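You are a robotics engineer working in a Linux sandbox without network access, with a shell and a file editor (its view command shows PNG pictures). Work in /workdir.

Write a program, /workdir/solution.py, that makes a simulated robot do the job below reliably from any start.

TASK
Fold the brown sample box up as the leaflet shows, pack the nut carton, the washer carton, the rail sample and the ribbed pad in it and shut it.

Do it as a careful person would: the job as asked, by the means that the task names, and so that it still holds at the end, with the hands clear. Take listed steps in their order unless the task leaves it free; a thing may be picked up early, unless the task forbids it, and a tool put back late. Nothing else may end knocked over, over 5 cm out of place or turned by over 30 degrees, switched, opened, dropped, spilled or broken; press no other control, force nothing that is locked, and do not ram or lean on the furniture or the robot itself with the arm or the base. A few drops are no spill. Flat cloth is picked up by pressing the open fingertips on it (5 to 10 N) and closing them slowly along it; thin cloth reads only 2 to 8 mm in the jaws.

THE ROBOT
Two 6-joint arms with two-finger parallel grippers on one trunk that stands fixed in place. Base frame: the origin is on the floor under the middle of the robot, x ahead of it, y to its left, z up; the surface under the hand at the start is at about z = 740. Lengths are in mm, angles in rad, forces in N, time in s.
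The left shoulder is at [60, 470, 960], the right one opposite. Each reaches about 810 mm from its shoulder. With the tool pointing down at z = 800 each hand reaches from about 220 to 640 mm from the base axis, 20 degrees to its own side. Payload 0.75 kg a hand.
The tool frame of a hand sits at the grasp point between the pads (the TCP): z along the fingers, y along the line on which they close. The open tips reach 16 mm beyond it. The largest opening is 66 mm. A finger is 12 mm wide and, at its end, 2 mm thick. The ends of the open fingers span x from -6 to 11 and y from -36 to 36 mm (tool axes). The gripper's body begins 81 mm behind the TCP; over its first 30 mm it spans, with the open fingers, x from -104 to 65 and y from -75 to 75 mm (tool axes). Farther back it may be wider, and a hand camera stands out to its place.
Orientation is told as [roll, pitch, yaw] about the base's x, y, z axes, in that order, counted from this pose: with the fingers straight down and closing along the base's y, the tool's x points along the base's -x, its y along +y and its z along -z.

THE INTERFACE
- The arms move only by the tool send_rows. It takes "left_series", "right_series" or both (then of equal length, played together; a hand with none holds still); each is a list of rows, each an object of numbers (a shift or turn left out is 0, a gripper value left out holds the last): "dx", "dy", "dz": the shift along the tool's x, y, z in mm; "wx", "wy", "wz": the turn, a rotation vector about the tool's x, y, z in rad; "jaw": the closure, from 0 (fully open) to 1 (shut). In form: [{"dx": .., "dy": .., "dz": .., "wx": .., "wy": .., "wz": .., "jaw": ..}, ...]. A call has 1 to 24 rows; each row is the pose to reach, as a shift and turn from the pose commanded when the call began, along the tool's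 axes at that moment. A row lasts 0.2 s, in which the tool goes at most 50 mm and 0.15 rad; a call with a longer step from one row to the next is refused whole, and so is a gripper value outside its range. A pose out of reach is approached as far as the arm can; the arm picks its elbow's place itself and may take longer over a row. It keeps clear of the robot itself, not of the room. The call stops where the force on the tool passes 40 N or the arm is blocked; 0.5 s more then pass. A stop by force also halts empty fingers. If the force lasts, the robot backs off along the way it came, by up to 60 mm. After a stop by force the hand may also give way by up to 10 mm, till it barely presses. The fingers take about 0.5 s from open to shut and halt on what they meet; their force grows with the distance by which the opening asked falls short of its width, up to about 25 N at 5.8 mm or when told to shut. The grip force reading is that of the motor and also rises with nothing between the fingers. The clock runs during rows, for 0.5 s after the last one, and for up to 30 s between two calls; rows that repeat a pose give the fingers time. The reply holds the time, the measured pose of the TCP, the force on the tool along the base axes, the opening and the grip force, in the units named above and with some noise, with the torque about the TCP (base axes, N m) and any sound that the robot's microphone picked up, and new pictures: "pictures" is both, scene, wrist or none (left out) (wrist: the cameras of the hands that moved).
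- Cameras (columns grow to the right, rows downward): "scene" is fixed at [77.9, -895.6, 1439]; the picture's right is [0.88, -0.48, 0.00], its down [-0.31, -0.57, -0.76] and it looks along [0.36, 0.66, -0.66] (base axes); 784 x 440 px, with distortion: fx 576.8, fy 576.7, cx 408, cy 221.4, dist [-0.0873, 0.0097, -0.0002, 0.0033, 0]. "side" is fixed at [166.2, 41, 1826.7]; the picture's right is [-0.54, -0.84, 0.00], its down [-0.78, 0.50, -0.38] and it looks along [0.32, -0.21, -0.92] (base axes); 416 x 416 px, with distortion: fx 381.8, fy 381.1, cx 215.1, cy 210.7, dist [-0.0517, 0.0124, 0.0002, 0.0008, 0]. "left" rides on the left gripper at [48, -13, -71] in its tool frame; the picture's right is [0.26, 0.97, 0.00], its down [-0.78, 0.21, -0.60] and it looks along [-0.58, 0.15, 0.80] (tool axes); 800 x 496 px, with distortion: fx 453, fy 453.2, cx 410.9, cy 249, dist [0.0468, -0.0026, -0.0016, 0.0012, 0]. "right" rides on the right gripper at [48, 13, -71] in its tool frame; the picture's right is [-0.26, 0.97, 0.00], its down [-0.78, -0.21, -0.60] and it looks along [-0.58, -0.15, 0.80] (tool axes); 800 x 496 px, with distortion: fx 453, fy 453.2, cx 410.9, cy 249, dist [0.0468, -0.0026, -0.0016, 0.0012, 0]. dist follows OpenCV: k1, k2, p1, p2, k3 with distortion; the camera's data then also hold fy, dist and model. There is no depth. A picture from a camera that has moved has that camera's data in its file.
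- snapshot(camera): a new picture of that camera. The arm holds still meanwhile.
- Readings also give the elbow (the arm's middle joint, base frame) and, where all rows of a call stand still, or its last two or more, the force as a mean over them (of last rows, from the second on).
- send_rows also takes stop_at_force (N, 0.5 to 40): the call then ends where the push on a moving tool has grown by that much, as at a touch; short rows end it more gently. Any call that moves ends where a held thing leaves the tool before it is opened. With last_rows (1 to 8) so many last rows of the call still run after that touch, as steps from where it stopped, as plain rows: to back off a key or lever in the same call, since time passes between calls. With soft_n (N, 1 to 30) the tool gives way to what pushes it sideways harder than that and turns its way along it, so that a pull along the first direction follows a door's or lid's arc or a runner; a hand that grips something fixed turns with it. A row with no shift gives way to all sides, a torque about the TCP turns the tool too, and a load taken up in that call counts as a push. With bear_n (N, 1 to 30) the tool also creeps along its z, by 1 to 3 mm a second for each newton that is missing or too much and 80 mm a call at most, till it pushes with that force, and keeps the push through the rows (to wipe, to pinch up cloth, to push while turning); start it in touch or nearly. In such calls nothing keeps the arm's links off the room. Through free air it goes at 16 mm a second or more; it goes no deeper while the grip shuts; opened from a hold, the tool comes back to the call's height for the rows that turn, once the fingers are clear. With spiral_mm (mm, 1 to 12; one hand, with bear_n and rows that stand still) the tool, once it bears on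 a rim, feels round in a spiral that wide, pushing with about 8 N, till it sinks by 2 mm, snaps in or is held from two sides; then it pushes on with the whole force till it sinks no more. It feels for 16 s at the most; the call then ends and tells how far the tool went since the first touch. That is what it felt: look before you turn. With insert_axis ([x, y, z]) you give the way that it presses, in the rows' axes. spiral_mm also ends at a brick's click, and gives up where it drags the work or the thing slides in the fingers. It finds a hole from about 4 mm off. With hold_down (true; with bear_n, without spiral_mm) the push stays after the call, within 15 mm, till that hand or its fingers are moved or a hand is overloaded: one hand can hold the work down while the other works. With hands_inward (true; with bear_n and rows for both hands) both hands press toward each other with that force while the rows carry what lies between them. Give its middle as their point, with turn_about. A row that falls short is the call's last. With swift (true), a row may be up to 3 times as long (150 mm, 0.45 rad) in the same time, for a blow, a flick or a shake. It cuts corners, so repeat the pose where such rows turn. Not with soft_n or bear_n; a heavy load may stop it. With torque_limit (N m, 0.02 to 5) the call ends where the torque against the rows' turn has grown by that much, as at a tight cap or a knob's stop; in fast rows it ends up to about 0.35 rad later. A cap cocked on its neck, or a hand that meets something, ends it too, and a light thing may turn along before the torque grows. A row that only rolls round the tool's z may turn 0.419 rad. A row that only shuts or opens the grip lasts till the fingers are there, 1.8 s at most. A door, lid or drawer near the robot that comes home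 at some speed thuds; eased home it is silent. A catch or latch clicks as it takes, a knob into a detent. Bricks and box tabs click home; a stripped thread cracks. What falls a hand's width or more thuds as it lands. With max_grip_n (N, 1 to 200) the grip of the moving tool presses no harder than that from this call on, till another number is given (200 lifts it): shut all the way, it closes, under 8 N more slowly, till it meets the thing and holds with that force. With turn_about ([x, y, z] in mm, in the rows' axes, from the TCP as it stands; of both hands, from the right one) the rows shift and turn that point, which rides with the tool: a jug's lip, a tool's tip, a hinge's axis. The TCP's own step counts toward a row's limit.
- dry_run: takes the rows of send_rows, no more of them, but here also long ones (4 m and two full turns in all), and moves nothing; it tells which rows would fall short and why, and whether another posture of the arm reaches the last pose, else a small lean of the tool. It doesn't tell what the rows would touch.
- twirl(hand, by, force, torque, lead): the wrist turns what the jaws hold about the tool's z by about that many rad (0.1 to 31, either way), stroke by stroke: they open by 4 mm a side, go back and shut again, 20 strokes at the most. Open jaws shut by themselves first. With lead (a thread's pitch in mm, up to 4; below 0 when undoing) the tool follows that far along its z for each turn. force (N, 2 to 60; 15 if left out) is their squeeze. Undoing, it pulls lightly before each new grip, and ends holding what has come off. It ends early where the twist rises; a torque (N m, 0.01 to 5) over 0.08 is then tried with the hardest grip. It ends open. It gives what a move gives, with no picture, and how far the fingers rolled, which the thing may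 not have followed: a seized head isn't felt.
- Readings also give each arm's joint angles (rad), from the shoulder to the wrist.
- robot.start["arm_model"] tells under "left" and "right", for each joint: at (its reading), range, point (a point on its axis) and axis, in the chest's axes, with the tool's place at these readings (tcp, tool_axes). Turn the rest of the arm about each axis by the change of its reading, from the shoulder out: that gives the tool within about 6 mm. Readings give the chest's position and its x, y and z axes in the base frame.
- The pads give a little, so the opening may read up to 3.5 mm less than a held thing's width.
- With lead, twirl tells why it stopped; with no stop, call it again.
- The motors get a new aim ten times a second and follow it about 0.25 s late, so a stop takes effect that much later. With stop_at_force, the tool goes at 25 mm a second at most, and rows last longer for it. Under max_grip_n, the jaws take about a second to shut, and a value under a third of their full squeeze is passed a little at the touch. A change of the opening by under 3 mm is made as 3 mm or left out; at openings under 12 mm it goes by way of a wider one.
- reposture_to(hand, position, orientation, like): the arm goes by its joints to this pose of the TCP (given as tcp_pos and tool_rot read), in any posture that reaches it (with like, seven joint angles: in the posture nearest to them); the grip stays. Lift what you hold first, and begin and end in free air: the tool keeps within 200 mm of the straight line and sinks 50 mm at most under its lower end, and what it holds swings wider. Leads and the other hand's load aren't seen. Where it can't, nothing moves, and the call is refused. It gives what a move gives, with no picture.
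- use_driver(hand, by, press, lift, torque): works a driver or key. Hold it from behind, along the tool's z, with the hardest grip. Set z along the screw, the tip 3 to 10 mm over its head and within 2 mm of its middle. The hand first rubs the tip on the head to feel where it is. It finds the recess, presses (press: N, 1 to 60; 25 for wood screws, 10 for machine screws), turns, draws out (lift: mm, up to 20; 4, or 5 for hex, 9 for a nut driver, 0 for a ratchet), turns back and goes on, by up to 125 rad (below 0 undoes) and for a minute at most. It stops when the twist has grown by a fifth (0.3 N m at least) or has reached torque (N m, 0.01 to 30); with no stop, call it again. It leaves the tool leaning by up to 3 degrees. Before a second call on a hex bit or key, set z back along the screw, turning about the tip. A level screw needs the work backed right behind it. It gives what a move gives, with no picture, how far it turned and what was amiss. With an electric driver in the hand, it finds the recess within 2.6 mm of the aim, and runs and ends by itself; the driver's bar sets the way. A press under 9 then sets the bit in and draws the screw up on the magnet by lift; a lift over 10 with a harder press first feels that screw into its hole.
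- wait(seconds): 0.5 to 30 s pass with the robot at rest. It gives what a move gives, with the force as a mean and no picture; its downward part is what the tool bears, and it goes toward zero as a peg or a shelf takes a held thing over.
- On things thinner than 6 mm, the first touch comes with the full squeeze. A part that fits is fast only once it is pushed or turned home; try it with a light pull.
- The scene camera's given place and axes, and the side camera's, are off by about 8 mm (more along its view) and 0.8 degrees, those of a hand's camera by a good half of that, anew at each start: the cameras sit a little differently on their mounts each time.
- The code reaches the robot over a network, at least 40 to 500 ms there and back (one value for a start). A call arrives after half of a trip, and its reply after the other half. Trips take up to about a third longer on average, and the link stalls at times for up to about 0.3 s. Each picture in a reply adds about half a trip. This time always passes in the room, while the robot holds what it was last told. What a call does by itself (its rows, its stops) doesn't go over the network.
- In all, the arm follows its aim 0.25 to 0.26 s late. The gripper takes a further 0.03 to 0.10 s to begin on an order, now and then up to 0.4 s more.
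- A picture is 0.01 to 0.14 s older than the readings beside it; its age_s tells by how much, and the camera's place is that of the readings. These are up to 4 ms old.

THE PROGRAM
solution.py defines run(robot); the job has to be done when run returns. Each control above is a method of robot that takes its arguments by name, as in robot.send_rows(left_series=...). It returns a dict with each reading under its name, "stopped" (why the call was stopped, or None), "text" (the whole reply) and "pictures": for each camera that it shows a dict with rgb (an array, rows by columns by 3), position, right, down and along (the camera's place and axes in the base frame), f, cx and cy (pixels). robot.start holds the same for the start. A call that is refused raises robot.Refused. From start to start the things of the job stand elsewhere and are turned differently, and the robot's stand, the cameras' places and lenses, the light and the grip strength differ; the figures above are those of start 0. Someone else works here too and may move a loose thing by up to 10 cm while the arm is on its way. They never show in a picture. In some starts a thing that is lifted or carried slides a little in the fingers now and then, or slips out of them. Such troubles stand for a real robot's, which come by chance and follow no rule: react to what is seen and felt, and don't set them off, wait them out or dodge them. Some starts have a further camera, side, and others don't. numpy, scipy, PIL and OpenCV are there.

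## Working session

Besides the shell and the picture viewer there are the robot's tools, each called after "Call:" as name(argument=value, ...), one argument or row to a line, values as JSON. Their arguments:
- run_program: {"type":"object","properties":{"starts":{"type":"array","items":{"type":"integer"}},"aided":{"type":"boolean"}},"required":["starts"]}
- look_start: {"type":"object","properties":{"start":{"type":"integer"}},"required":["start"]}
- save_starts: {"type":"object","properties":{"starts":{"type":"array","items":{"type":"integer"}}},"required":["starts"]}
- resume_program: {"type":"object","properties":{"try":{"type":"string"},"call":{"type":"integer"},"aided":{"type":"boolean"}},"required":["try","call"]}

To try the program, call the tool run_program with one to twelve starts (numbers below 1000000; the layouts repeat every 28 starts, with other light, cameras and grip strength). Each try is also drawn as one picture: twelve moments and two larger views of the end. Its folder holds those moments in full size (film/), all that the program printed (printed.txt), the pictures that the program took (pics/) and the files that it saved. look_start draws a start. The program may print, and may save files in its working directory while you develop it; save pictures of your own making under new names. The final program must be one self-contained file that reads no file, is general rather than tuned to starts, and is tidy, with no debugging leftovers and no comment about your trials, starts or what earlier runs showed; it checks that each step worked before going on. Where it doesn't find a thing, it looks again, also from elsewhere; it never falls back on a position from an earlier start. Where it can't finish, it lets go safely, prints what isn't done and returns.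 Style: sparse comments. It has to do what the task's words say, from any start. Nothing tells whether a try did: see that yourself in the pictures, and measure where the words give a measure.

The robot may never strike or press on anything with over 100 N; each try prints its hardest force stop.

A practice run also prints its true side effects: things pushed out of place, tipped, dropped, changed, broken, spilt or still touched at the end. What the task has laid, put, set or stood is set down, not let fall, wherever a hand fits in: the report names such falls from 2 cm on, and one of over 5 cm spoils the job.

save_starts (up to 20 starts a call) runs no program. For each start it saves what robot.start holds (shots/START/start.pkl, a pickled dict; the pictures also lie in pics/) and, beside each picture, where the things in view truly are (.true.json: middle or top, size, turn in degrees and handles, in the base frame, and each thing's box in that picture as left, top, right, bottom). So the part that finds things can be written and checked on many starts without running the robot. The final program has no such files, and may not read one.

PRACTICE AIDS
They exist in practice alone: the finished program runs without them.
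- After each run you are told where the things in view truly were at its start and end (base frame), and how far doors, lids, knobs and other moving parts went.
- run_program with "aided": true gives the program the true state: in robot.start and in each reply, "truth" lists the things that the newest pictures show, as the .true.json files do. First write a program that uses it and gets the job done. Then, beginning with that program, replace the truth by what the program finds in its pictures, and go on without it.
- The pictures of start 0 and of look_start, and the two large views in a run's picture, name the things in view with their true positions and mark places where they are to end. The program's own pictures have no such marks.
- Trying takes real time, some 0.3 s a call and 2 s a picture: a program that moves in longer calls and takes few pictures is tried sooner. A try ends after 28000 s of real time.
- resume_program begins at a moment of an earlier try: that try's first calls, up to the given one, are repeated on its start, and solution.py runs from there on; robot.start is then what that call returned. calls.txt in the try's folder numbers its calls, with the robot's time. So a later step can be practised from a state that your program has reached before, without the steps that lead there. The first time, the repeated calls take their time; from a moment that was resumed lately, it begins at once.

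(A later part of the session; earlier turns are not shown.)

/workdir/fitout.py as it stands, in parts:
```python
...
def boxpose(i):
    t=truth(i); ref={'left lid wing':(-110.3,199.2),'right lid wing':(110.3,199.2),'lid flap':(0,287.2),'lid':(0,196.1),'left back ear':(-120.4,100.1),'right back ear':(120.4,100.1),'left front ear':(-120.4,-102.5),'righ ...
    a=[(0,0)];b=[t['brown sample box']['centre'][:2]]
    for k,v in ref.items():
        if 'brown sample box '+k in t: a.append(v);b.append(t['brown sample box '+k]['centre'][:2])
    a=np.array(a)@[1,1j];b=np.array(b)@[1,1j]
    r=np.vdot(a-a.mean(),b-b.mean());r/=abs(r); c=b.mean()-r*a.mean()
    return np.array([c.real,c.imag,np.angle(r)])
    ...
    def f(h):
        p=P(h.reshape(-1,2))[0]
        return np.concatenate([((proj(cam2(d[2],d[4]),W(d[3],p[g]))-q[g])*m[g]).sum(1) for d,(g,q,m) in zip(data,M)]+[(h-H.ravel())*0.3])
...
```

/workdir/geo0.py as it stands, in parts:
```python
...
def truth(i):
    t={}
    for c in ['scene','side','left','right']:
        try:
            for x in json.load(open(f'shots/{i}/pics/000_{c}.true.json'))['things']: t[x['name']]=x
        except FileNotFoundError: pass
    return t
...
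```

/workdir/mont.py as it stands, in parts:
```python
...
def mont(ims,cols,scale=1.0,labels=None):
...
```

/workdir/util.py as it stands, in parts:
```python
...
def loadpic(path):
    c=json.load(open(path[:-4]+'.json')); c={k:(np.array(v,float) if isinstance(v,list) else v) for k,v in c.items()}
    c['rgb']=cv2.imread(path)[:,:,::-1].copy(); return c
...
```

```bash
cd /workdir && cat util.py geo0.py fitout.py fitcal3.py fitfing.py col.py fake.py last.sh show.py; nproc; free -g
```

```text
import json,numpy as np,cv2,pickle
from mont import mont
def loadpic(path):
    c=json.load(open(path[:-4]+'.json')); c={k:(np.array(v,float) if isinstance(v,list) else v) for k,v in c.items()}
    c['rgb']=cv2.imread(path)[:,:,::-1].copy(); return c
def proj(c,P):
    P=np.asarray(P,float); d=P-c['position']
    x=d@c['right'];y=d@c['down'];z=d@c['along']; x=x/z;y=y/z
    k1,k2,p1,p2,k3=c['dist']; r2=x*x+y*y; g=1+k1*r2+k2*r2*r2
    return np.stack([c['cx']+c['f']*(x*g+2*p1*x*y+p2*(r2+2*x*x)),c['cy']+c['fy']*(y*g+p1*(r2+2*y*y)+2*p2*x*y)],-1)
def rect(c,ctr,yaw,ur,vr,s,z=743):
    u,v=np.meshgrid(np.arange(ur[0],ur[1],1/s),np.arange(vr[1],vr[0],-1/s))
    P=np.stack([ctr[0]+u*np.cos(yaw)-v*np.sin(yaw),ctr[1]+u*np.sin(yaw)+v*np.cos(yaw),z+0*u],-1)
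    q=proj(c,P).astype(np.float32)
    return cv2.remap(c['rgb'][:,:,::-1].copy(),q[...,0],q[...,1],cv2.INTER_CUBIC)
import json,numpy as np,collections
def truth(i):
    t={}
    for c in ['scene','side','left','right']:
        try:
            for x in json.load(open(f'shots/{i}/pics/000_{c}.true.json'))['things']: t[x['name']]=x
        except FileNotFoundError: pass
    return t
if __name__=='__main__':
  acc=collections.defaultdict(list)
  for i in range(28):
    t=truth(i); b=t['brown sample box']; c=np.array(b['centre'][:2])
    a=np.radians(b['yaw'])
    if 'brown sample box lid' in t and 'brown sample box inner wall' in t:
        d=np.array(t['brown sample box lid']['centre'][:2])-np.array(t['brown sample box inner wall']['centre'][:2]); a=np.arctan2(d[1],d[0])-np.pi/2
    R=np.array([[np.cos(a),np.sin(a)],[-np.sin(a),np.cos(a)]])
    for n,x in t.items():
        if n.startswith('brown') and 'pivot' in x:
            acc[n].append(np.r_[R@(x['centre'][:2]-c),R@(x['pivot'][:2]-c),x['pivot'][2],R@(x['handles'][0][:2]-c) if 'handles' in x else [0,0],R@x['axis'][:2],x['now']])
  np.set_printoptions(precision=1,suppress=True,linewidth=200)
  for n,v in acc.items(): print(n[17:].ljust(18),len(v),np.mean(v,0),np.std(v,0).max().round(1))
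from util import *
from geo0 import truth
from scipy.spatial.transform import Rotation as Rot
from scipy.optimize import least_squares
from scipy.ndimage import map_coordinates
import glob
H=np.array([(75,307),(85,268),(92,267.6),(92.5,261),(130,246),(130,175),(118,150),(102,134),(92,129),
 (99,127),(132,127),(142,105),(142,73.3),(145,73.3),(145,-73.3),(142,-73.3),(142,-110),(132,-132),(99,-132),
 (92,-132),(92,-176),(69,-176),(69,-179),(37,-179),(37,-176),(0,-176)],float)
def segs(H):
    S=[(i,i+1) for i in range(len(H)-1) if i not in (8,18)]
    A=[];B=[]
    for s in (1,-1):
        m=np.array([s,1])
        for i,j in S: A.append(H[i]*m);B.append(H[j]*m)
        A.append(np.array([0,H[0,1]]));B.append(H[0]*m)
    n=len(A)//2
    return np.array(A),np.array(B),np.r_[np.ones(n),-np.ones(n)]
def boxpose(i):
    t=truth(i); ref={'left lid wing':(-110.3,199.2),'right lid wing':(110.3,199.2),'lid flap':(0,287.2),'lid':(0,196.1),'left back ear':(-120.4,100.1),'right back ear':(120.4,100.1),'left front ear':(-120.4,-102.5),'right front ear':(120.4,-102.5),'back wall':(0,100.7),'left side':(-120.6,0),'right side':(120.6,0),'wall top':(0,-128.1),'front wall':(0,-100.7),'inner wall':(0,-155)}
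    a=[(0,0)];b=[t['brown sample box']['centre'][:2]]
    for k,v in ref.items():
        if 'brown sample box '+k in t: a.append(v);b.append(t['brown sample box '+k]['centre'][:2])
    a=np.array(a)@[1,1j];b=np.array(b)@[1,1j]
    r=np.vdot(a-a.mean(),b-b.mean());r/=abs(r); c=b.mean()-r*a.mean()
    return np.array([c.real,c.imag,np.angle(r)])
def W(b,p,z=743):
    c,s=np.cos(b[2]),np.sin(b[2]); return np.stack([b[0]+c*p[...,0]-s*p[...,1],b[1]+s*p[...,0]+c*p[...,1],z+0*p[...,0]],-1)
def cam2(c,x):
    c=dict(c); R=Rot.from_rotvec(x[3:]).as_matrix()
    c['position']=c['position']+x[:3]
    for k in ('right','down','along'): c[k]=R@c[k]
    return c
def pts(H,step=5):
    A,B,sg=segs(H); I=[];T=[]
    for k in range(len(A)):
        L=np.linalg.norm(B[k]-A[k]); n=int(L/step)
        if L<6: continue
        for t in np.linspace(2.5/L,1-2.5/L,max(n,2)): I.append(k);T.append(t)
    return np.array(I),np.array(T)
I,T=pts(H)
def P(H):
    A,B,sg=segs(H); p=A[I]+(B[I]-A[I])*T[:,None]; d=(B-A)[I]; d/=np.linalg.norm(d,axis=1)[:,None]
    return p,np.stack([-d[:,1],d[:,0]],1)*sg[I][:,None]
def match(c,b,H,rng):
    p,n=P(H); q=proj(c,W(b,p)); q2=proj(c,W(b,p+np.stack([-n[:,1],n[:,0]],1))); qn=proj(c,W(b,p+n))-q
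    t=q2-q; t/=np.linalg.norm(t,axis=1)[:,None]; m=np.stack([-t[:,1],t[:,0]],1); m*=np.sign((m*qn).sum(1))[:,None]
    s=np.arange(-rng-5,rng+5.1,0.5); g=q[:,None]+m[:,None]*s[None,:,None]
    f=c['rgb'].astype(float); v=np.stack([map_coordinates(f[...,k],[g[...,1],g[...,0]],order=1,cval=np.nan) for k in range(3)],-1)
    rg=(v[...,0]-v[...,1])/(v.sum(-1)+1); r=v[...,0]
    gr=r[:,6:-14]-r[:,10:-10]; gr=r[:,8:-12]-r[:,12:-8]
    ok=(rg[:,:-20]>0.025)&(rg[:,20:]<-0.03)
    gr=np.where(ok,gr,0); gr=np.nan_to_num(gr); k=gr.argmax(1); good=(gr.max(1)>15)&((W(b,p)-c['position'])@c['along']>50)
    return good,q+m*s[10:-10][k][:,None],m
if __name__=='__main__':
  data=[]
  for i in range(28):
    b=boxpose(i)
    for h in ('left','right'):
        c=loadpic(f'shots/{i}/pics/000_{h}.png'); x=np.zeros(6)
        for rng in (45,30,20,10,5,4):
            g,q,m=match(cam2(c,x),b,H,rng)
            if g.sum()<30: break
            p=W(b,P(H)[0])[g]
            x=least_squares(lambda x:np.r_[((proj(cam2(c,x),p)-q[g])*m[g]).sum(1),x[:3]/10,x[3:]/0.1],x,loss='cauchy',f_scale=rng/4,x_scale=[1,1,1,.003,.003,.003]).x
        if g.sum()>=90: data.append([i,h,c,b,x])
  for it in range(4):
    M=[match(cam2(c,x),b,H,5) for i,h,c,b,x,*_ in data]
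    def f(h):
        p=P(h.reshape(-1,2))[0]
        return np.concatenate([((proj(cam2(d[2],d[4]),W(d[3],p[g]))-q[g])*m[g]).sum(1) for d,(g,q,m) in zip(data,M)]+[(h-H.ravel())*0.3])
    H=least_squares(f,H.ravel(),loss='soft_l1').x.reshape(-1,2)
    H[:,0]*=144.9/H[13:15,0].mean(); 
    for d,(g,q,m) in zip(data,M):
        p=W(d[3],P(H)[0])[g]
        r=least_squares(lambda x:np.r_[((proj(cam2(d[2],x),p)-q[g])*m[g]).sum(1),x[:3]/10,x[3:]/0.1],d[4],loss='cauchy',x_scale=[1,1,1,.003,.003,.003]); d[4]=r.x; d[5:]=[g.sum(),np.median(abs(r.fun))]
  np.set_printoptions(precision=1,suppress=True,linewidth=200)
  print(H.round(1).tolist())
  for i,h,c,b,x,n,e in data:
    s=pickle.load(open(f'shots/{i}/start.pkl','rb')); t=np.array(s[h+'_tcp_pos'])
    tt=c['position']+x[:3]+Rot.from_rotvec(x[3:]).apply(t-c['position'])
    print(i,h,n,round(e,2),'cam',x[:3],np.degrees(x[3:]),'tcp err',tt-t)
from fitout import *
from lib0 import *
np.set_printoptions(precision=4,suppress=True,linewidth=200)
out=pickle.load(open('cal.pkl','rb'))
M={(22,'left'):[-1.44,2.81,1.37,-0.22,-0.38,-0.54],(22,'right'):[1.83,-3.98,2.76,-0.02,-0.14,0.02],(24,'left'):[-0.94,-0.85,3.56,-0.28,0.16,-0.3],(24,'right'):[2.31,-1.94,-4.36,-0.17,0.18,-0.03]}
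for (st,h),DD in out.items():
    s=SG[h]; x=np.array(M[st,h]); Rm=rv(np.radians(x[3:]))@np.array([[-.256*s,.9667,0],[-.7759,-.2054*s,-.5965],[-.5766,-.1527*s,.8026]]).T; pm=np.array([48.1,12.6*s,-70.5-2.2])+x[:3]
    sig=np.r_[[.05]*6,[2]*3,[.004]*3]
    def f(th):
        r=[]
        for D in DD:
            q=ik(h,*pose(D['l'],h)); p,R,_,_=fk(h,q+th[:6]); c=dict(D['c']); c['position']=p+R@(pm+th[6:9]); c['right'],c['down'],c['along']=(R@rv(th[9:])@Rm).T
            r.append(((proj(c,D['p'])-D['q'])*D['m']).sum(1)*0.3)
        return np.concatenate(r+[th/sig])
    r=least_squares(f,np.zeros(12),loss='soft_l1',x_scale=sig); print(st,h,round(r.cost),r.x.round(4).tolist())
from fitout import *
from lib0 import *
np.set_printoptions(precision=2,suppress=True,linewidth=200)
def hcam(h,c,x):
    s=SG[h]; c=dict(c); R=rv(x[3:])
    c.update(position=np.array([48.1,12.6*s,-70.5])+x[:3],right=R@[-.256*s,.9667,0],down=R@[-.7759,-.2054*s,-.5965],along=R@[-.5766,-.1527*s,.8026]); return c
V=(np.array([[-27.15, 4.83, -50.81], [-22.67, -0.12, 2.3], [-12.95, 0.23, 5.79], [-12.11, 1.98, 3.23], [3.22, 15.34, -27.07]])-[48.1,0,-70.5])@Ry(np.radians(15)).T+[48.1,0,-70.5]
def FP(V,w):
    p=[];d=[];sg=[]
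    for s in (1,-1):
        U=(V+[0,w/2,0])*[1,s,1]
        for a,b,n in ((0,1,14),(1,2,8),(3,4,14)):
            t=np.linspace(.12,.88,n)[:,None]; p+=list(U[a]+(U[b]-U[a])*t); d+=[(U[b]-U[a])/np.linalg.norm(U[b]-U[a])]*n; sg+=[s]*n
    return np.array(p),np.array(d),np.array(sg)
def fm(c,V,w,rng):
    p,d,sg=FP(V,w); q=proj(c,p); t=proj(c,p+d)-q; t/=np.linalg.norm(t,axis=1)[:,None]; m=np.stack([t[:,1],-t[:,0]],1)*sg[:,None]
    s=np.arange(-rng-2,rng+2.1,.5); g=q[:,None]+m[:,None]*s[None,:,None]
    f=c['rgb'].astype(float); f=f[...,0]*1.5-f[...,2]
    v=map_coordinates(f,[g[...,1],g[...,0]],order=1,mode='nearest'); gr=v[:,6:-2]-v[:,2:-6]; k=gr.argmax(1)
    return gr.max(1)>25,q+m*s[4:-4][k][:,None],m
D=[]
for st in range(28):
    for h in SG: D.append([st,h,[(loadpic(f'shots/{st}/pics/000_{h}.png'),66)],np.zeros(6)])
for st in (22,24):
    d=f'runs/004_start{st}'; log=pickle.load(open(d+'/log.pkl','rb'))
    for h in SG:
        fs=sorted(glob.glob(d+f'/pics/*_{h}.png')); L=[l for l in log if h in l['pictures']]
        D[st*2+(h=='right')][2]+=[(loadpic(f),l[h+'_gripper_width']) for f,l in list(zip(fs,L))[8:16]]
sig=np.array([3,3,3,.005,.005,.005])
def res(d,V,x,M): return np.concatenate([((proj(hcam(d[1],c,x),FP(V,w)[0][g])-q[g])*m[g]).sum(1) for (c,w),(g,q,m) in zip(d[2],M)])
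for it,rng in enumerate((40,30,20,12,8,5,4,3,3,3)):
    MM=[]
    for d in D:
        M=[fm(hcam(d[1],c,d[3]),V,w,rng) for c,w in d[2]]; MM.append(M)
        r=least_squares(lambda x:np.r_[res(d,V,x,M),x/sig],d[3],loss='cauchy',f_scale=max(rng/5,.6),x_scale=sig); d[3]=r.x; d[4:]=[(abs(r.fun[:-6])<1).mean(),(abs(r.fun[:-6])<1).sum()]
    if it>=1:
        G=[(d,M) for d,M in zip(D,MM) if d[5]>(20 if it<5 else 35)]
        V0=V.copy(); V=least_squares(lambda v:np.concatenate([res(d,v.reshape(-1,3),d[3],M) for d,M in G]+[(v-V0.ravel())*.5]),V.ravel(),loss='cauchy',f_scale=max(rng/5,.6)).x.reshape(-1,3)
        Rg=Ry(-np.mean([d[3][4] for d,M in G])); c0=np.array([48.1,0,-70.5]); V=(V-c0)@Rg.T+c0
        for d in D: d[3][:3]=Rg@d[3][:3]; d[3][3:]=lg(Rg@rv(d[3][3:]))
        mean=np.mean([d[3][:3] for d,M in G],0)*[1,0,1]; V-=mean
        for d in D: d[3][:3]-=mean
print(V.round(2).tolist(),len(G),np.std([d[3] for d,M in G],0))
for d in D[:4]+D[44:50]: print(d[0],d[1],d[3][:3],np.degrees(d[3][3:]),d[4:])
import numpy as np, cv2, itertools
from scipy.spatial import ConvexHull
from scipy.spatial.transform import Rotation as Rot
def rv(w): return Rot.from_rotvec(w).as_matrix()
class Hull:
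    def __init__(s,name,V,sp=5):
        s.name=name; s.V=V=np.array(V,float); h=ConvexHull(V); E=np.unique(h.equations.round(6),axis=0); s.E=E
        on=np.abs(V@E[:,:3].T+E[:,3])<1e-3; s.faces=[]; pts=[]
        for k in range(len(E)):
            i=np.where(on[:,k])[0]; c=V[i].mean(0); a=V[i[0]]-c; b=np.cross(E[k,:3],a); i=i[np.argsort(np.arctan2((V[i]-c)@b,(V[i]-c)@a))]; s.faces.append(i)
            for m,n in zip(i,np.roll(i,1)):
                if m<n: pts.append(np.linspace(V[m],V[n],int(np.linalg.norm(V[m]-V[n])/sp)+2))
        s.P=np.vstack(pts); s.c=V.mean(0); s.r=np.linalg.norm(V-s.c,axis=1).max()
def bx(x,y,z): return list(itertools.product(x,y,z))
def finger(sg): return Hull('finger'+'+-'[sg<0],[(x,sg*y,z) for z,xs,ys in((16,(-1.6,6.8),(0,.3)),(15,(-2,8.4),(.1,2.2)),(-20,(-15,15),(3.5,18)),(-40,(-21,20),(5,25)),(-68,(-27,26),(6,26))) for x in xs for y in ys],3)
FING={1:finger(1),-1:finger(-1)}
BODY=[Hull('rail',bx((-34,24),(-75,75),(-110,-68))),Hull('mount',bx((-112,-60),(-23,23),(-138,-88))),Hull('bracket',bx((-60,-30),(-18,18),(-130,-92))),Hull('wrist',bx((-35,35),(-30,30),(-230,-110)))]
STALK={s:Hull('stalk',bx((24,65),(13*s-10,13*s+10),(-100,-68))) for s in (1,-1)}
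FORE=Hull('fore',bx((-32,32),(-32,32),(-20,320)),10)
PLAT=Hull('platform',bx((-200,180),(-700,700),(600,833)),15)
def hand(h,p,R,w,elbow=None):
    o=[(FING[s],p+R[:,1]*s*w/2,R) for s in (1,-1)]+[(b,p,R) for b in BODY+[STALK[1 if h=='right' else -1]]]
    if elbow is not None:
        z=(p-200*R[:,2]-elbow); z/=np.linalg.norm(z); y=np.cross([0,0,1],z); y/=np.linalg.norm(y); o.append((FORE,elbow,np.c_[np.cross(y,z),y,z]))
    return o
def rect(u0,u1,v0,v1): return [(u0,v0),(u1,v0),(u1,v1),(u0,v1)]
PAN={'floor':(None,None,None,rect(-96.3,96.3,-76.6,76.6)),
 'front wall':('floor',(0,-76.6),(-1,0),rect(-93,93,-124.6,-76.6)),'wall top':('front wall',(0,-124.6),(-1,0),rect(-93,93,-131.5,-124.6)),'inner wall':('wall top',(0,-131.5),(-1,0),rect(-92,92,-176.1,-131.5)),
 'back wall':('floor',(0,76.6),(1,0),rect(-92,92,76.6,124.5)),'lid':('back wall',(0,124.5),(1,0),rect(-92,92,124.5,267.6)),'lid flap':('lid',(0,267.6),(1,0),[(-86.9,267.6),(86.9,267.6),(75.2,306.9),(-75.2,306.9)])}
for n,s in (('right',1),('left',-1)):
    m=lambda P:[(s*u,v) for u,v in P]
    PAN[n+' side']=('floor',(96.3*s,0),(0,-s),m(rect(96.3,144.9,-73.3,73.3)))
    PAN[n+' front ear']=(n+' side',(0,-73.3),(-1,0),m([(99.5,-73.3),(143,-73.3),(143,-111.8),(133,-131.8),(99.5,-131.8)]))
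    PAN[n+' back ear']=(n+' side',(0,73.3),(1,0),m([(99.4,73.3),(142.4,73.3),(142.4,108.7),(132.4,128.6),(99.4,128.6)]))
    PAN[n+' lid wing']=('lid',(92*s,0),(0,-s),m([(91.9,130.5),(104.6,135),(117.4,148.2),(131.6,174.1),(131.6,245.2),(92.4,260.6)]))
PH={n:Hull(n,[(u,v,z) for u,v in P[3] for z in (0,3)]) for n,P in PAN.items()}
def box(bp,bR,ang):
    T={}
    for n,(par,o,ax,_) in PAN.items():
        if par is None: T[n]=(bp,bR); continue
        p,R=T[par]; o=np.array([*o,1.4]); Q=rv(np.radians(ang.get(n,0))*np.array([*ax,0.])); T[n]=(p+R@(o-Q@o),R@Q)
    return [(PH[n],*T[n]) for n in PAN]
def d1(a,b):
    P=(a[0].P@a[2].T+a[1]-b[1])@b[2]; return (P@b[0].E[:,:3].T+b[0].E[:,3]).max(1).min()
def dist(A,B,lim=40):
    o={}
    for a in A:
        for b in B:
            if np.linalg.norm(a[1]+a[2]@a[0].c-b[1]-b[2]@b[0].c)-a[0].r-b[0].r<lim:
                d=min(d1(a,b),d1(b,a))
                if d<lim: o[a[0].name,b[0].name]=d
    return o
def low(A): return {a[0].name:(a[0].V@a[2][2]+a[1][2]).min()-740 for a in A}
def draw(groups,c,az,el,sc=1.3,size=(460,400)):
    a,e=np.radians([az,el]); d=-np.array([np.cos(e)*np.cos(a),np.cos(e)*np.sin(a),np.sin(e)]); r=np.array([-np.sin(a),np.cos(a),0]); dn=np.cross(d,r)
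    im=np.full((size[1],size[0],3),255,np.uint8); zb=np.full(im.shape[:2],1e9); Y,X=np.mgrid[:size[1],:size[0]]
    for G,col in groups:
        for H,p,R in G:
            V=H.V@R.T+p-c; U=np.c_[V@r*sc+size[0]/2,V@dn*sc+size[1]/2]
            for E,f in zip(H.E,H.faces):
                n=R@E[:3]
                if n@d>-1e-3: continue
                m=np.zeros(im.shape[:2],np.uint8); q=U[f].round().astype(np.int32); cv2.fillConvexPoly(m,q,1); cv2.polylines(m,[q],True,2)
                z=(n@V[f[0]]-(X-size[0]/2)/sc*(n@r)-(Y-size[1]/2)/sc*(n@dn))/(n@d); z=np.clip(z,(V[f]@d).min(),(V[f]@d).max()); k=(m>0)&(z<zb+.5)
                zb[k]=z[k]; im[k]=np.array(col)*(.55-.45*n@d); im[k&(m==2)]=np.array(col)*.4
    return im
import pickle,sys,numpy as np,runpy,os,cv2
import col
G=runpy.run_path('solution.py'); pose,rv,Rot,R0,SG,TIP=[G[k] for k in 'pose rv Rot R0 SG TIP'.split()]
SHOW=sys.argv[2:]; ims=[]
class Fake:
    def __init__(s,st):
        s.start=pickle.load(open(f'/workdir/shots/{st}/start.pkl','rb')); s.C={h:pose(s.start,h) for h in SG}; s.r=dict(s.start); s.r['pictures']={}; s.r['text']=''
    def check(s,b,tag,tg):
        n=max(map(len,tg.values())); res={}; B=col.box(b.bp,b.bR,b.exp)
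        def put(d,pre,lim):
            for k,v in d.items():
                k=pre+(k if isinstance(k,str) else '/'.join(k))
                if v<lim: res[k]=min(v,res.get(k,99))
        for i in sorted(set(list(range(0,n,2))+[n-1])):
            H={}
            for h in SG:
                p,R,w=tg[h][min(i,len(tg[h])-1)]; p=p-R@TIP; H[h]=col.hand(h,p,R,w,G['chain'](h,G['ik'](h,p,R))[0][2])
                if i<len(tg[h]):
                    put(col.dist(H[h],[(col.PLAT,np.zeros(3),np.eye(3))]),h[0]+':',20); put(col.low(H[h][2:]),h[0]+':low ',30); put(col.dist(H[h][2:],B),h[0]+':',12)
                    if i==n-1: put(col.dist(H[h][:2],B[1:]),h[0]+':',4)
            put(col.dist(H['left'],H['right']),'LR:',22)
        if res: print(tag,' '.join(f'{k}={v:.0f}' for k,v in sorted(res.items(),key=lambda x:x[1])[:7]))
        if tag in SHOW:
            g=[(B,(120,180,230)),(H['left'],(230,150,130)),(H['right'],(140,220,140))]; a=np.degrees(np.arctan2(b.bR[1,0],b.bR[0,0]))
            im=np.hstack([col.draw(g,b.bp+[0,0,z],a+az,el,1.0) for az,el,z in ((0,0,130),(-90,0,130),(-40,30,60))]); cv2.putText(im,tag,(5,20),0,.6,(0,0,255),2); ims.append(im)
    def send_rows(s,**k):
        r=dict(s.r)
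        for h in SG:
            if h+'_series' in k:
                a=np.array([[0]*6]+[[w[x] for x in ('dx','dy','dz','wx','wy','wz')] for w in k[h+'_series']],float); Q=Rot.from_rotvec(a[:,3:])
                if np.linalg.norm(np.diff(a[:,:3],axis=0),axis=1).max()>50 or (Q[:-1].inv()*Q[1:]).magnitude().max()>.15: print('TOO LONG ROW',h,np.linalg.norm(np.diff(a[:,:3],axis=0),axis=1).max(),(Q[:-1].inv()*Q[1:]).magnitude().max())
                w=k[h+'_series'][-1]; p,R=s.C[h]; s.C[h]=p,R=p+R@[w['dx'],w['dy'],w['dz']],R@rv([w['wx'],w['wy'],w['wz']])
                r[h+'_tcp_pos']=p; r[h+'_tool_rot']=Rot.from_matrix(R@R0).as_euler('xyz'); r[h+'_gripper_width']=66*(1-w['jaw'])
        s.r=r; return r
    def __getattr__(s,n): return lambda **k:s.r
try: G['run'](Fake(int(sys.argv[1])))
finally:
    if ims: cv2.imwrite('v/m.png',np.vstack(ims))
d=$(ls -d runs/* | tail -1); echo $d; grep -v -E "truth $|^ t=|^K " $d/out.txt; ls $d/pics | grep png | sed 's/.png//' | tr '\n' ' '
import sys,glob
from mont import *
d=sorted(glob.glob('runs/*'))[-1] if sys.argv[1]=='-' else glob.glob(f'runs/{sys.argv[1]}*')[0]
cols=int(sys.argv[2]); sc=float(sys.argv[3]); ims=[]
for x in sys.argv[4:]:
    im=cv2.imread(glob.glob(f'{d}/pics/{x}*.png')[0])
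    if 'sc' not in x and 'si' not in x: im=im[::-1,::-1]
    ims.append((255*(im/255)**.8).astype(np.uint8))
cv2.imwrite('v/m.png',mont(ims,cols,sc,sys.argv[4:]))
2
               total        used        free      shared  buff/cache   available
Mem:               3           0           3           0           0           3
Swap:              0           0           0
```

View /workdir/start0/pics/000_scene.png

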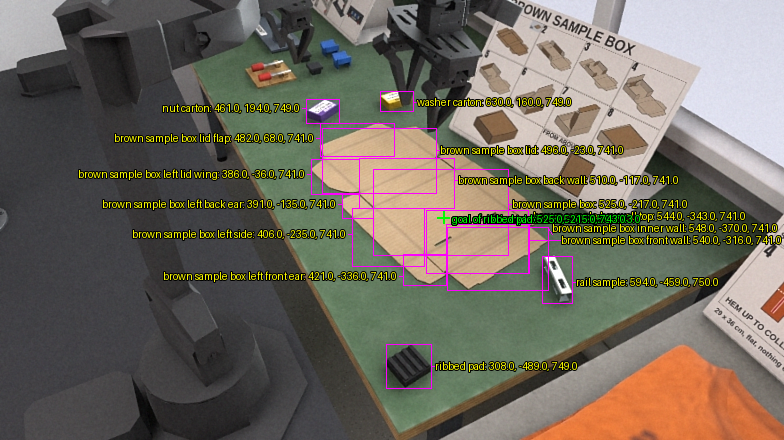

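View /workdir/start0/pics/000_side.png

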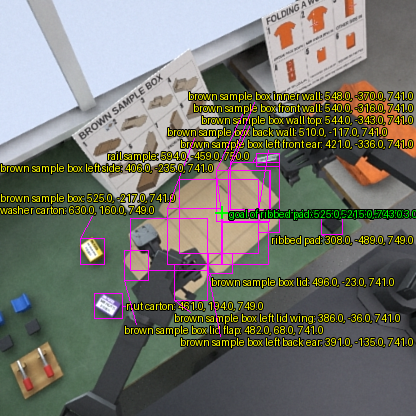

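```bash
cd /workdir && cat mont.py && python3 -c "
import cv2,numpy as np
from mont import mont
ims=[]
for i in (0,3,8,11,14,17):
    im=cv2.imread(f'shots/{i}/pics/000_scene.png'); ims.append(im[:260,380:760])
cv2.imwrite('v/m.png',mont(ims,3,1.4,[str(i) for i in (0,3,8,11,14,17)]))
"; ls v; cat lay.py; ls runs
```

```text
import cv2,numpy as np,sys
def mont(ims,cols,scale=1.0,labels=None):
    ims=[cv2.resize(i,None,fx=scale,fy=scale,interpolation=cv2.INTER_AREA) for i in ims]
    h=max(i.shape[0] for i in ims); w=max(i.shape[1] for i in ims)
    rows=(len(ims)+cols-1)//cols
    o=np.zeros((rows*h,cols*w,3),np.uint8)
    for k,i in enumerate(ims):
        i=i.copy()
        if labels: cv2.putText(i,str(labels[k]),(3,16),0,0.55,(0,255,255),2)
        o[k//cols*h:k//cols*h+i.shape[0],k%cols*w:k%cols*w+i.shape[1]]=i
    return o
a.png
m.png
m2.png
from fitout import *
import sys
H=np.array([[75.2,306.9],[86.9,267.8],[92.2,267.6],[92.4,260.6],[131.6,245.2],[131.6,174.1],[117.4,148.2],[104.6,135.0],[91.9,130.5],[99.4,128.6],[132.4,128.6],[142.4,108.7],[142.4,73.3],[144.9,73.3],[144.9,-73.3],[143,-73.3],[143,-111.8],[133,-131.8],[99.5,-131.8],[93,-132],[92,-176.1],[0,-176.1]])
OUT=np.vstack([H,H[::-1]*[-1,1]])
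ims=[]
for i in range(28):
    t=truth(i); b=boxpose(i); row=f'{i:2d} box {b[0]:.0f},{b[1]:.0f},{np.degrees(b[2]):.0f}'
    for n in ('nut carton','washer carton','rail sample','ribbed pad'):
        if n not in t: row+=' | -'; continue
        c=t[n]['centre']; d=np.array(c[:2])-[60,470*np.sign(c[1])]; a=(t[n]['yaw']-np.degrees(np.arctan2(d[1],d[0]))+90)%180-90
        row+=f' | {n[:3]} {c[0]:.0f},{c[1]:.0f} d{np.linalg.norm(d):.0f} a{a:.0f}'
    print(row)
    import os
    c=loadpic(f'shots/{i}/pics/000_side.png' if os.path.exists(f'shots/{i}/pics/000_side.png') else f'shots/{i}/pics/000_scene.png')
    s=.3; im=rect(c,(0,0),-np.pi/2,(-600,600),(100,900),s,740)
    px=lambda P:np.stack([(600-P[...,1])*s,(900-P[...,0])*s],-1).round().astype(np.int32)
    rev=abs(b[2])>2
    cv2.polylines(im,[px(W(np.array([402,45,np.radians(188)]) if rev else np.array([402,-45,np.radians(-8)]),OUT))],True,(255,255,0))
    for n in ('nut carton','washer carton','rail sample','ribbed pad'):
        if n in t: cv2.circle(im,tuple(map(int,px(np.array(t[n]['centre'])))),10,(0,0,255))
    ims.append(im)
cv2.imwrite('v/m.png',mont(ims,5,1,list(range(28))))
print(set(n for i in range(28) for n in truth(i) if not n.startswith('brown')))
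003_start0
004_start22
004_start24
005_start24
006_start24
007_start24
008_start24
009_start24
010_start24
011_start24
012_start24
013_start24
014_start24
015_start24
016_start24
017_start24
018_start24
019_start24
020_start24
021_start24
022_start24
023_start24
024_start24
025_start24
026_start24
027_start24
028_start24
029_start24
030_start24
031_start24
032_start24
033_start24
034_start24
035_start24
036_start24
037_start24
038_start24
039_start24
040_start24
041_start24
042_start24
```

View /workdir/v/m.png

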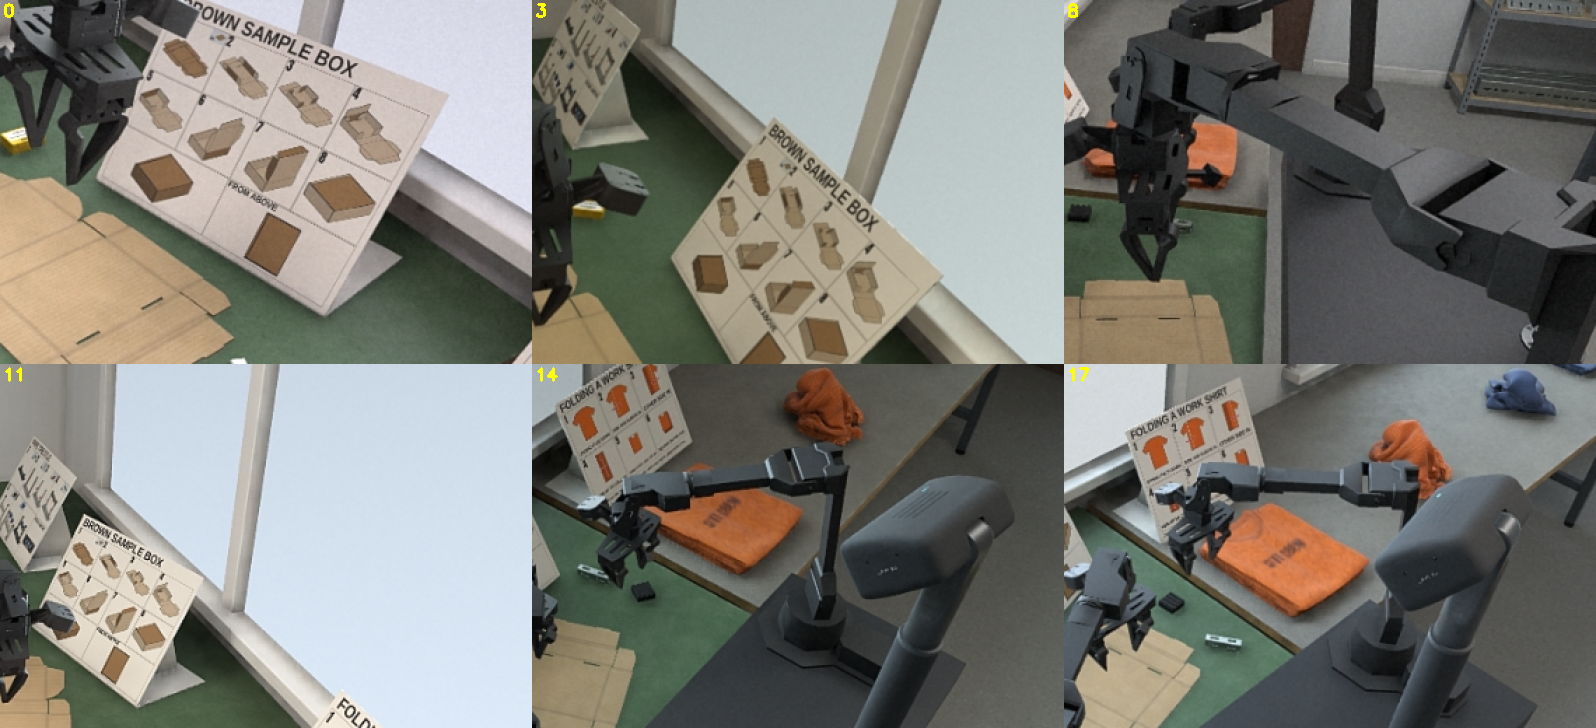

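Call:
save_starts(
  starts=[28,29,30,31,32,33,34,35,36,37,38,39,40,41,42,43,44,45,46,47],
)

```text
shots/28: start.pkl, pics/000_scene.true.json, pics/000_right.true.json, pics/000_left.true.json, pics/000_side.true.json
shots/29: start.pkl, pics/000_scene.true.json, pics/000_right.true.json, pics/000_left.true.json, pics/000_side.true.json
shots/30: start.pkl, pics/000_scene.true.json, pics/000_right.true.json, pics/000_left.true.json, pics/000_side.true.json
shots/31: start.pkl, pics/000_scene.true.json, pics/000_right.true.json, pics/000_left.true.json, pics/000_side.true.json
shots/32: start.pkl, pics/000_scene.true.json, pics/000_right.true.json, pics/000_left.true.json, pics/000_side.true.json
shots/33: start.pkl, pics/000_scene.true.json, pics/000_right.true.json, pics/000_left.true.json, pics/000_side.true.json
shots/34: start.pkl, pics/000_scene.true.json, pics/000_right.true.json, pics/000_left.true.json, pics/000_side.true.json
shots/35: start.pkl, pics/000_scene.true.json, pics/000_right.true.json, pics/000_left.true.json, pics/000_side.true.json
shots/36: start.pkl, pics/000_scene.true.json, pics/000_right.true.json, pics/000_left.true.json, pics/000_side.true.json
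shots/37: start.pkl, pics/000_scene.true.json, pics/000_right.true.json, pics/000_left.true.json, pics/000_side.true.json
shots/38: start.pkl, pics/000_scene.true.json, pics/000_right.true.json, pics/000_left.true.json, pics/000_side.true.json
shots/39: start.pkl, pics/000_scene.true.json, pics/000_right.true.json, pics/000_left.true.json, pics/000_side.true.json
shots/40: start.pkl, pics/000_scene.true.json, pics/000_right.true.json, pics/000_left.true.json, pics/000_side.true.json
shots/41: start.pkl, pics/000_scene.true.json, pics/000_right.true.json, pics/000_left.true.json, pics/000_side.true.json
shots/42: start.pkl, pics/000_scene.true.json, pics/000_right.true.json, pics/000_left.true.json, pics/000_side.true.json
shots/43: start.pkl, pics/000_scene.true.json, pics/000_right.true.json, pics/000_left.true.json, pics/000_side.true.json
shots/44: start.pkl, pics/000_scene.true.json, pics/000_right.true.json, pics/000_left.true.json, pics/000_side.true.json
shots/45: start.pkl, pics/000_scene.true.json, pics/000_right.true.json, pics/000_left.true.json, pics/000_side.true.json
shots/46: start.pkl, pics/000_scene.true.json, pics/000_right.true.json, pics/000_left.true.json, pics/000_side.true.json
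shots/47: start.pkl, pics/000_scene.true.json, pics/000_right.true.json, pics/000_left.true.json, pics/000_side.true.json
```

```bash
cd /workdir && python3 lay.py | cut -c1-150
```

```text
 0 box 525,-217,9 | nut 461,194 d487 a63 | was 630,160 d649 a32 | rai 594,-459 d534 a69 | rib 308,-489 d249 a12
 1 box 460,-121,16 | nut 544,323 d506 a32 | was 658,238 d641 a48 | rai 714,-398 d658 a-88 | rib 451,-405 d396 a86
 2 box 441,-92,28 | nut 297,236 d333 a-33 | was 601,251 d584 a2 | rai 302,-297 d297 a-78 | rib 562,-405 d506 a-66
 3 box 390,-62,6 | nut 319,375 d276 a-50 | was 584,323 d544 a-12 | rai 486,-370 d438 a62 | rib 588,-308 d552 a74
 4 box 463,-226,14 | nut 635,306 d598 a-48 | was 329,159 d411 a30 | rai 354,-466 d294 a-7 | rib 532,-494 d473 a27
 5 box 362,-121,9 | nut 423,237 d431 a-63 | was 543,234 d538 a27 | rai 424,-364 d379 a11 | rib 515,-359 d468 a-3
 6 box 395,54,-161 | nut 394,311 d370 a-30 | was 544,268 d524 a-55 | rai 280,-317 d268 a36 | rib 676,-353 d627 a42
 7 box 346,-161,-0 | nut 545,228 d542 a47 | was 404,347 d365 a-69 | rai 376,-385 d327 a82 | rib 545,-321 d507 a-16
 8 box 396,34,13 | nut 561,354 d514 a53 | was 450,396 d397 a-71 | rai 393,-331 d361 a-28 | rib 591,-336 d548 a-9
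 9 box 368,-15,30 | nut 570,212 d572 a-57 | was 452,323 d419 a83 | rai 403,-355 d362 a-71 | rib 601,-263 d579 a-18
10 box 419,-126,2 | nut 635,244 d618 a-29 | was 436,244 d439 a34 | rai 662,-346 d615 a-39 | rib 541,-360 d493 a-76
11 box 428,-189,-17 | nut 355,132 d449 a41 | was 482,213 d494 a79 | rai 307,-397 d258 a40 | rib 760,-336 d713 a16
12 box 420,-125,-20 | nut 431,298 d409 a-59 | was 438,410 d383 a17 | rai 574,-359 d526 a21 | rib 483,-395 d430 a48
13 box 439,-20,-6 | nut 444,424 d387 a49 | was 607,364 d557 a-20 | rai 484,-284 d463 a18 | rib 621,-373 d569 a3
14 box 422,-78,24 | nut 563,189 d576 a-61 | was 479,245 d476 a15 | rai 571,-382 d519 a4 | rib 446,-411 d390 a50
15 box 409,-120,3 | nut 449,279 d433 a66 | was 594,213 d593 a26 | rai 354,-354 d316 a-46 | rib 558,-402 d503 a31
16 box 376,-80,31 | nut 307,253 d329 a-9 | was 523,269 d505 a-59 | rai 304,-340 d276 a10 | rib 540,-375 d489 a-2
17 box 433,-69,13 | nut 297,290 d298 a-10 | was 631,256 d610 a41 | rai 353,-321 d329 a8 | rib 526,-329 d487 a78
18 box 445,13,-13 | nut 370,394 d319 a-88 | was 457,367 d410 a-44 | rai 542,-270 d522 a-51 | rib 573,-351 d527 a74
19 box 380,-118,159 | nut 382,148 d455 a80 | was 324,278 d326 a79 | rai 537,-373 d487 a-76 | rib 436,-452 d376 a66
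20 box 396,-31,9 | nut 701,294 d665 a-69 | was 557,275 d534 a-61 | rai 384,-423 d327 a-4 | rib 555,-273 d533 a29
21 box 354,-187,38 | nut 587,223 d582 a82 | was 471,313 d440 a29 | rai 333,-471 d273 a-50 | rib 516,-478 d456 a-61
22 box 391,-27,-1 | nut 401,390 d350 a-61 | was 616,335 d572 a-45 | rai 299,-327 d279 a45 | rib 593,-235 d583 a-69
23 box 427,13,36 | nut 413,371 d367 a63 | was 578,340 d534 a87 | rai 678,-265 d651 a29 | rib 521,-248 d512 a-24
24 box 402,-45,-8 | nut 432,356 d389 a9 | was 293,285 d298 a-21 | rai 441,-330 d406 a49 | rib 659,-319 d618 a-40
25 box 452,12,-16 | nut 569,337 d526 a-7 | was 329,338 d300 a-3 | rai 564,-270 d542 a-53 | rib 464,-322 d430 a-84
26 box 415,-32,32 | nut 579,363 d530 a-52 | was 410,302 d388 a-44 | rai 505,-317 d471 a-42 | rib 516,-414 d459 a-62
27 box 404,-105,-26 | nut 320,334 d293 a-74 | was 530,357 d483 a-11 | rai 360,-376 d314 a1 | rib 613,-315 d574 a-11
{'ribbed pad', 'rail sample', 'washer carton', 'post cap', 'trestle foot', 'nut carton', 'leaflet', 'trestle post'}
```

View /workdir/v/m.png

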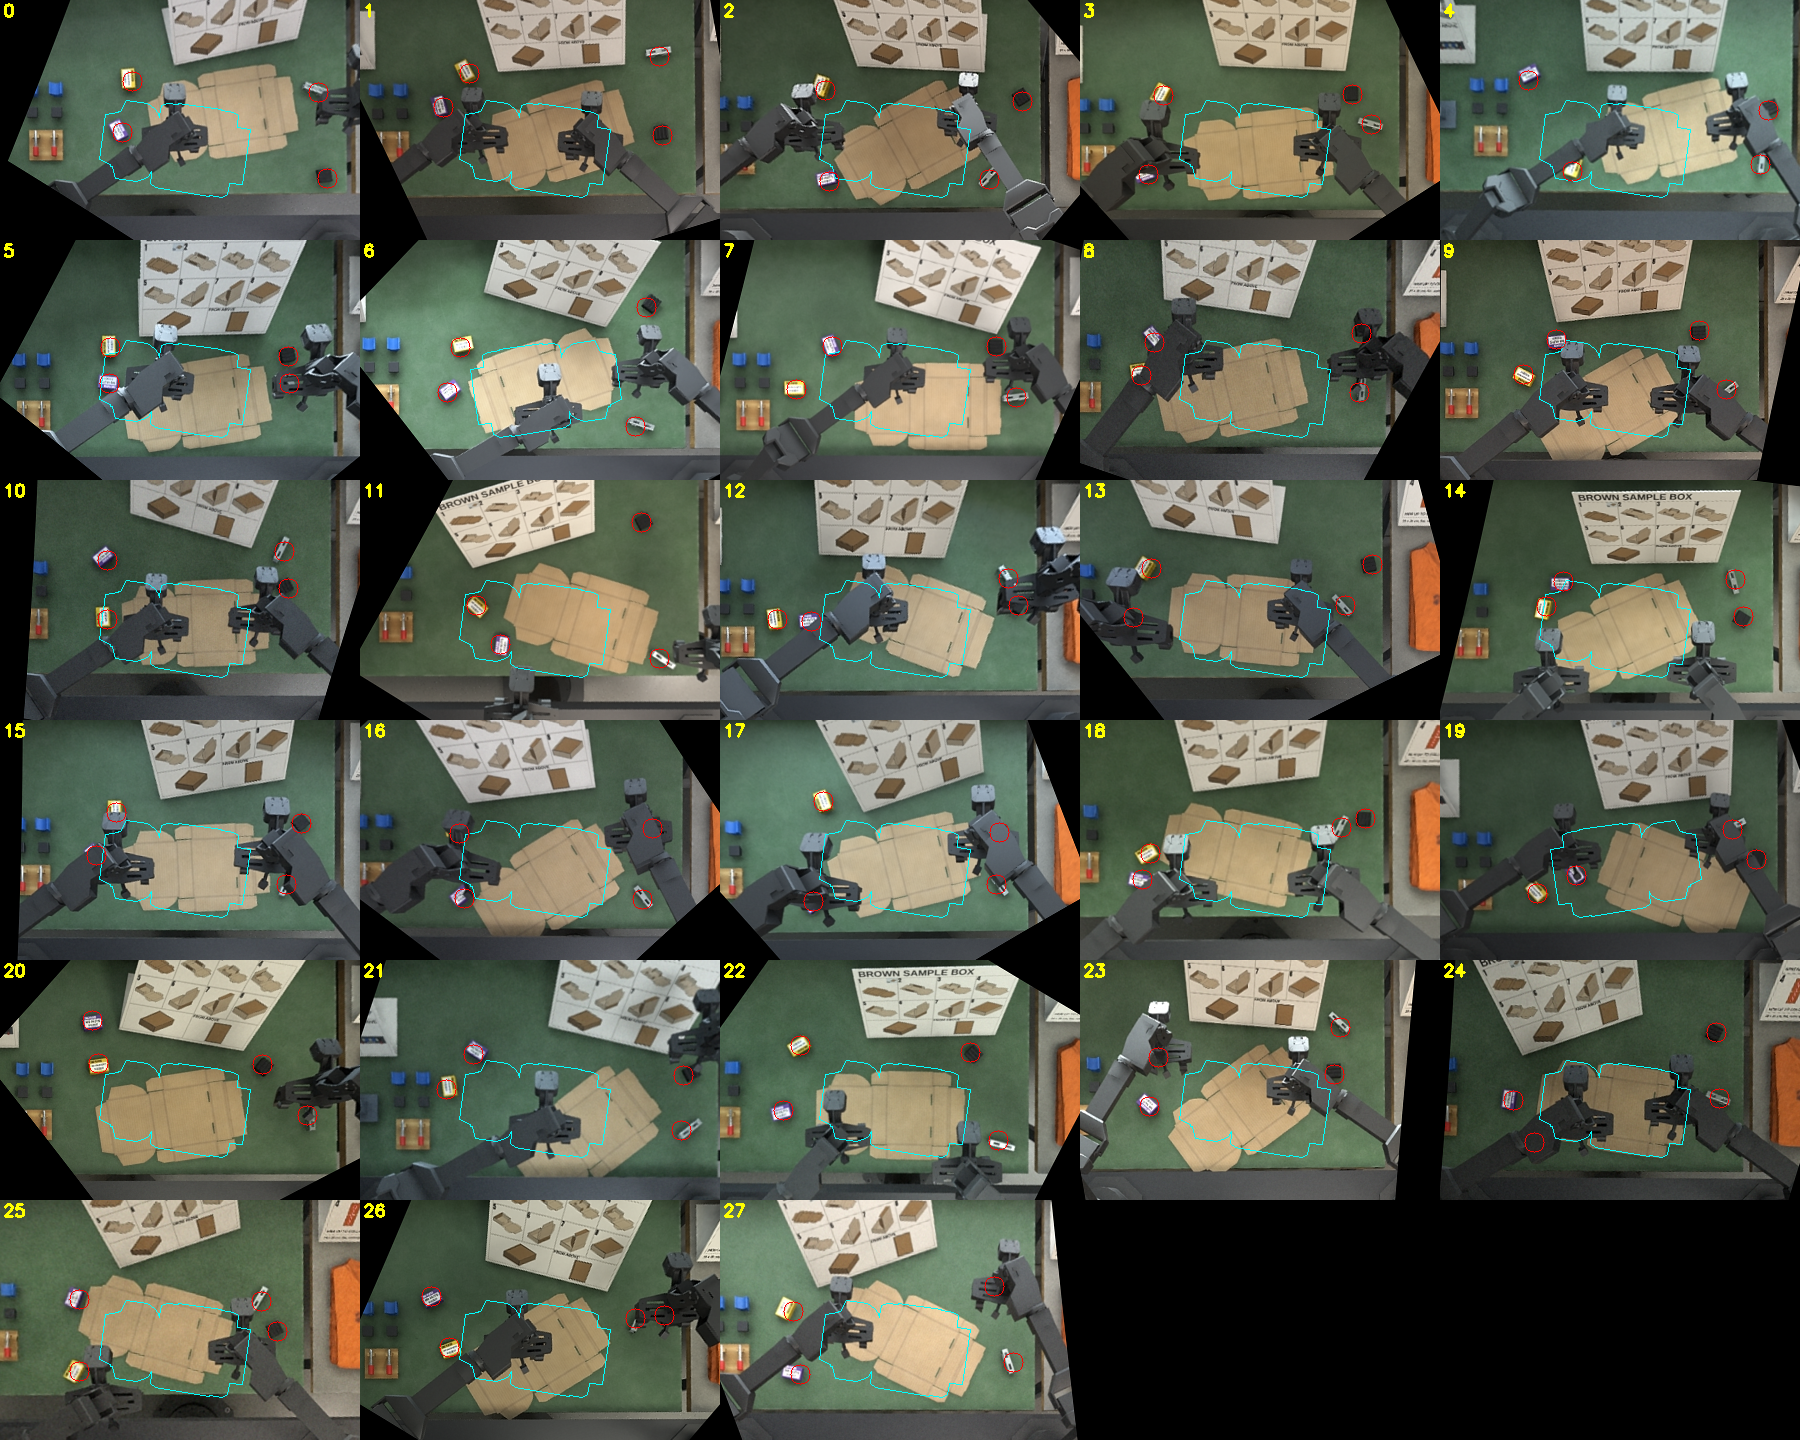

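```bash
cd /workdir && cat > colstat.py <<'E'
from fitout import *
np.set_printoptions(precision=2,suppress=True,linewidth=200)
for i in (28,29,30): print(boxpose(i)-boxpose(i-28),np.array(truth(i)['nut carton']['centre'])-truth(i-28)['nut carton']['centre'], pickle.load(open(f'shots/{i}/start.pkl','rb'))['left_tcp_pos'],pickle.load(open(f'shots/{i-28}/start.pkl','rb'))['left_tcp_pos'])
ims=[];rows=[]
for i in range(48):
  for h in ('left','right'):
    c=loadpic(f'shots/{i}/pics/000_{h}.png'); f=cv2.GaussianBlur(c['rgb'].astype(np.float32),(0,0),1.2)+4
    a=np.log(f[...,0]/f[...,1]); b=np.log(f[...,2]/f[...,1]); L=f[...,1]
    g=(a<-.15)&(b<0)&(L>25); k=(a>.08)&(b<-.15)&(L>50)&(a<.5)
    rows.append([i,h=='right',*(np.percentile(a[g],[5,50,95]) if g.sum()>3000 else [np.nan]*3),*(np.percentile(b[g],[5,50,95]) if g.sum()>3000 else [np.nan]*3),np.median(L[g]),*(np.percentile(a[k],[5,50,95]) if k.sum()>3000 else [np.nan]*3),*(np.percentile(b[k],[5,50,95]) if k.sum()>3000 else [np.nan]*3),np.median(L[k]),(c['rgb'][...,0]>252).mean()])
    if i>=28: ims.append(c['rgb'][::-1,::-1,::-1])
rows=np.array(rows,float); print(np.nanpercentile(rows[:,2:],[0,5,50,95,100],axis=0))
cv2.imwrite('v/m.png',mont(ims,8,.28,[str(28+k//2) for k in range(40)]))
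E
python3 colstat.py 2>/dev/null
```

```text
[0. 0. 0.] [0. 0. 0.] [287.3, 22.5, 1049.4] [351.1, 24.2, 998.7]
[0.08 0.01 0.  ] [0. 0. 0.] [341.9, 84.2, 1004.8] [339.6, 93.9, 1014.0]
[-0.11  0.06  0.  ] [0. 0. 0.] [330.9, 122.0, 1004.0] [336.9, 104.0, 1015.2]
[[ -0.37  -0.35  -0.31  -0.39  -0.36  -0.34  63.19   0.08   0.08   0.14  -1.15  -0.4   -0.31 107.27   0.  ]
 [ -0.32  -0.28  -0.24  -0.36  -0.33  -0.3   83.24   0.08   0.09   0.17  -0.52  -0.35  -0.27 123.93   0.  ]
 [ -0.25  -0.22  -0.19  -0.28  -0.24  -0.19 109.38   0.11   0.13   0.23  -0.42  -0.26  -0.21 161.53   0.  ]
 [ -0.19  -0.17  -0.15  -0.23  -0.18  -0.09 148.03   0.13   0.19   0.46  -0.31  -0.2   -0.16 201.22   0.05]
 [ -0.17  -0.16  -0.15  -0.19  -0.16  -0.05 170.7    0.16   0.22   0.49  -0.27  -0.19  -0.16 212.08   0.17]]
```

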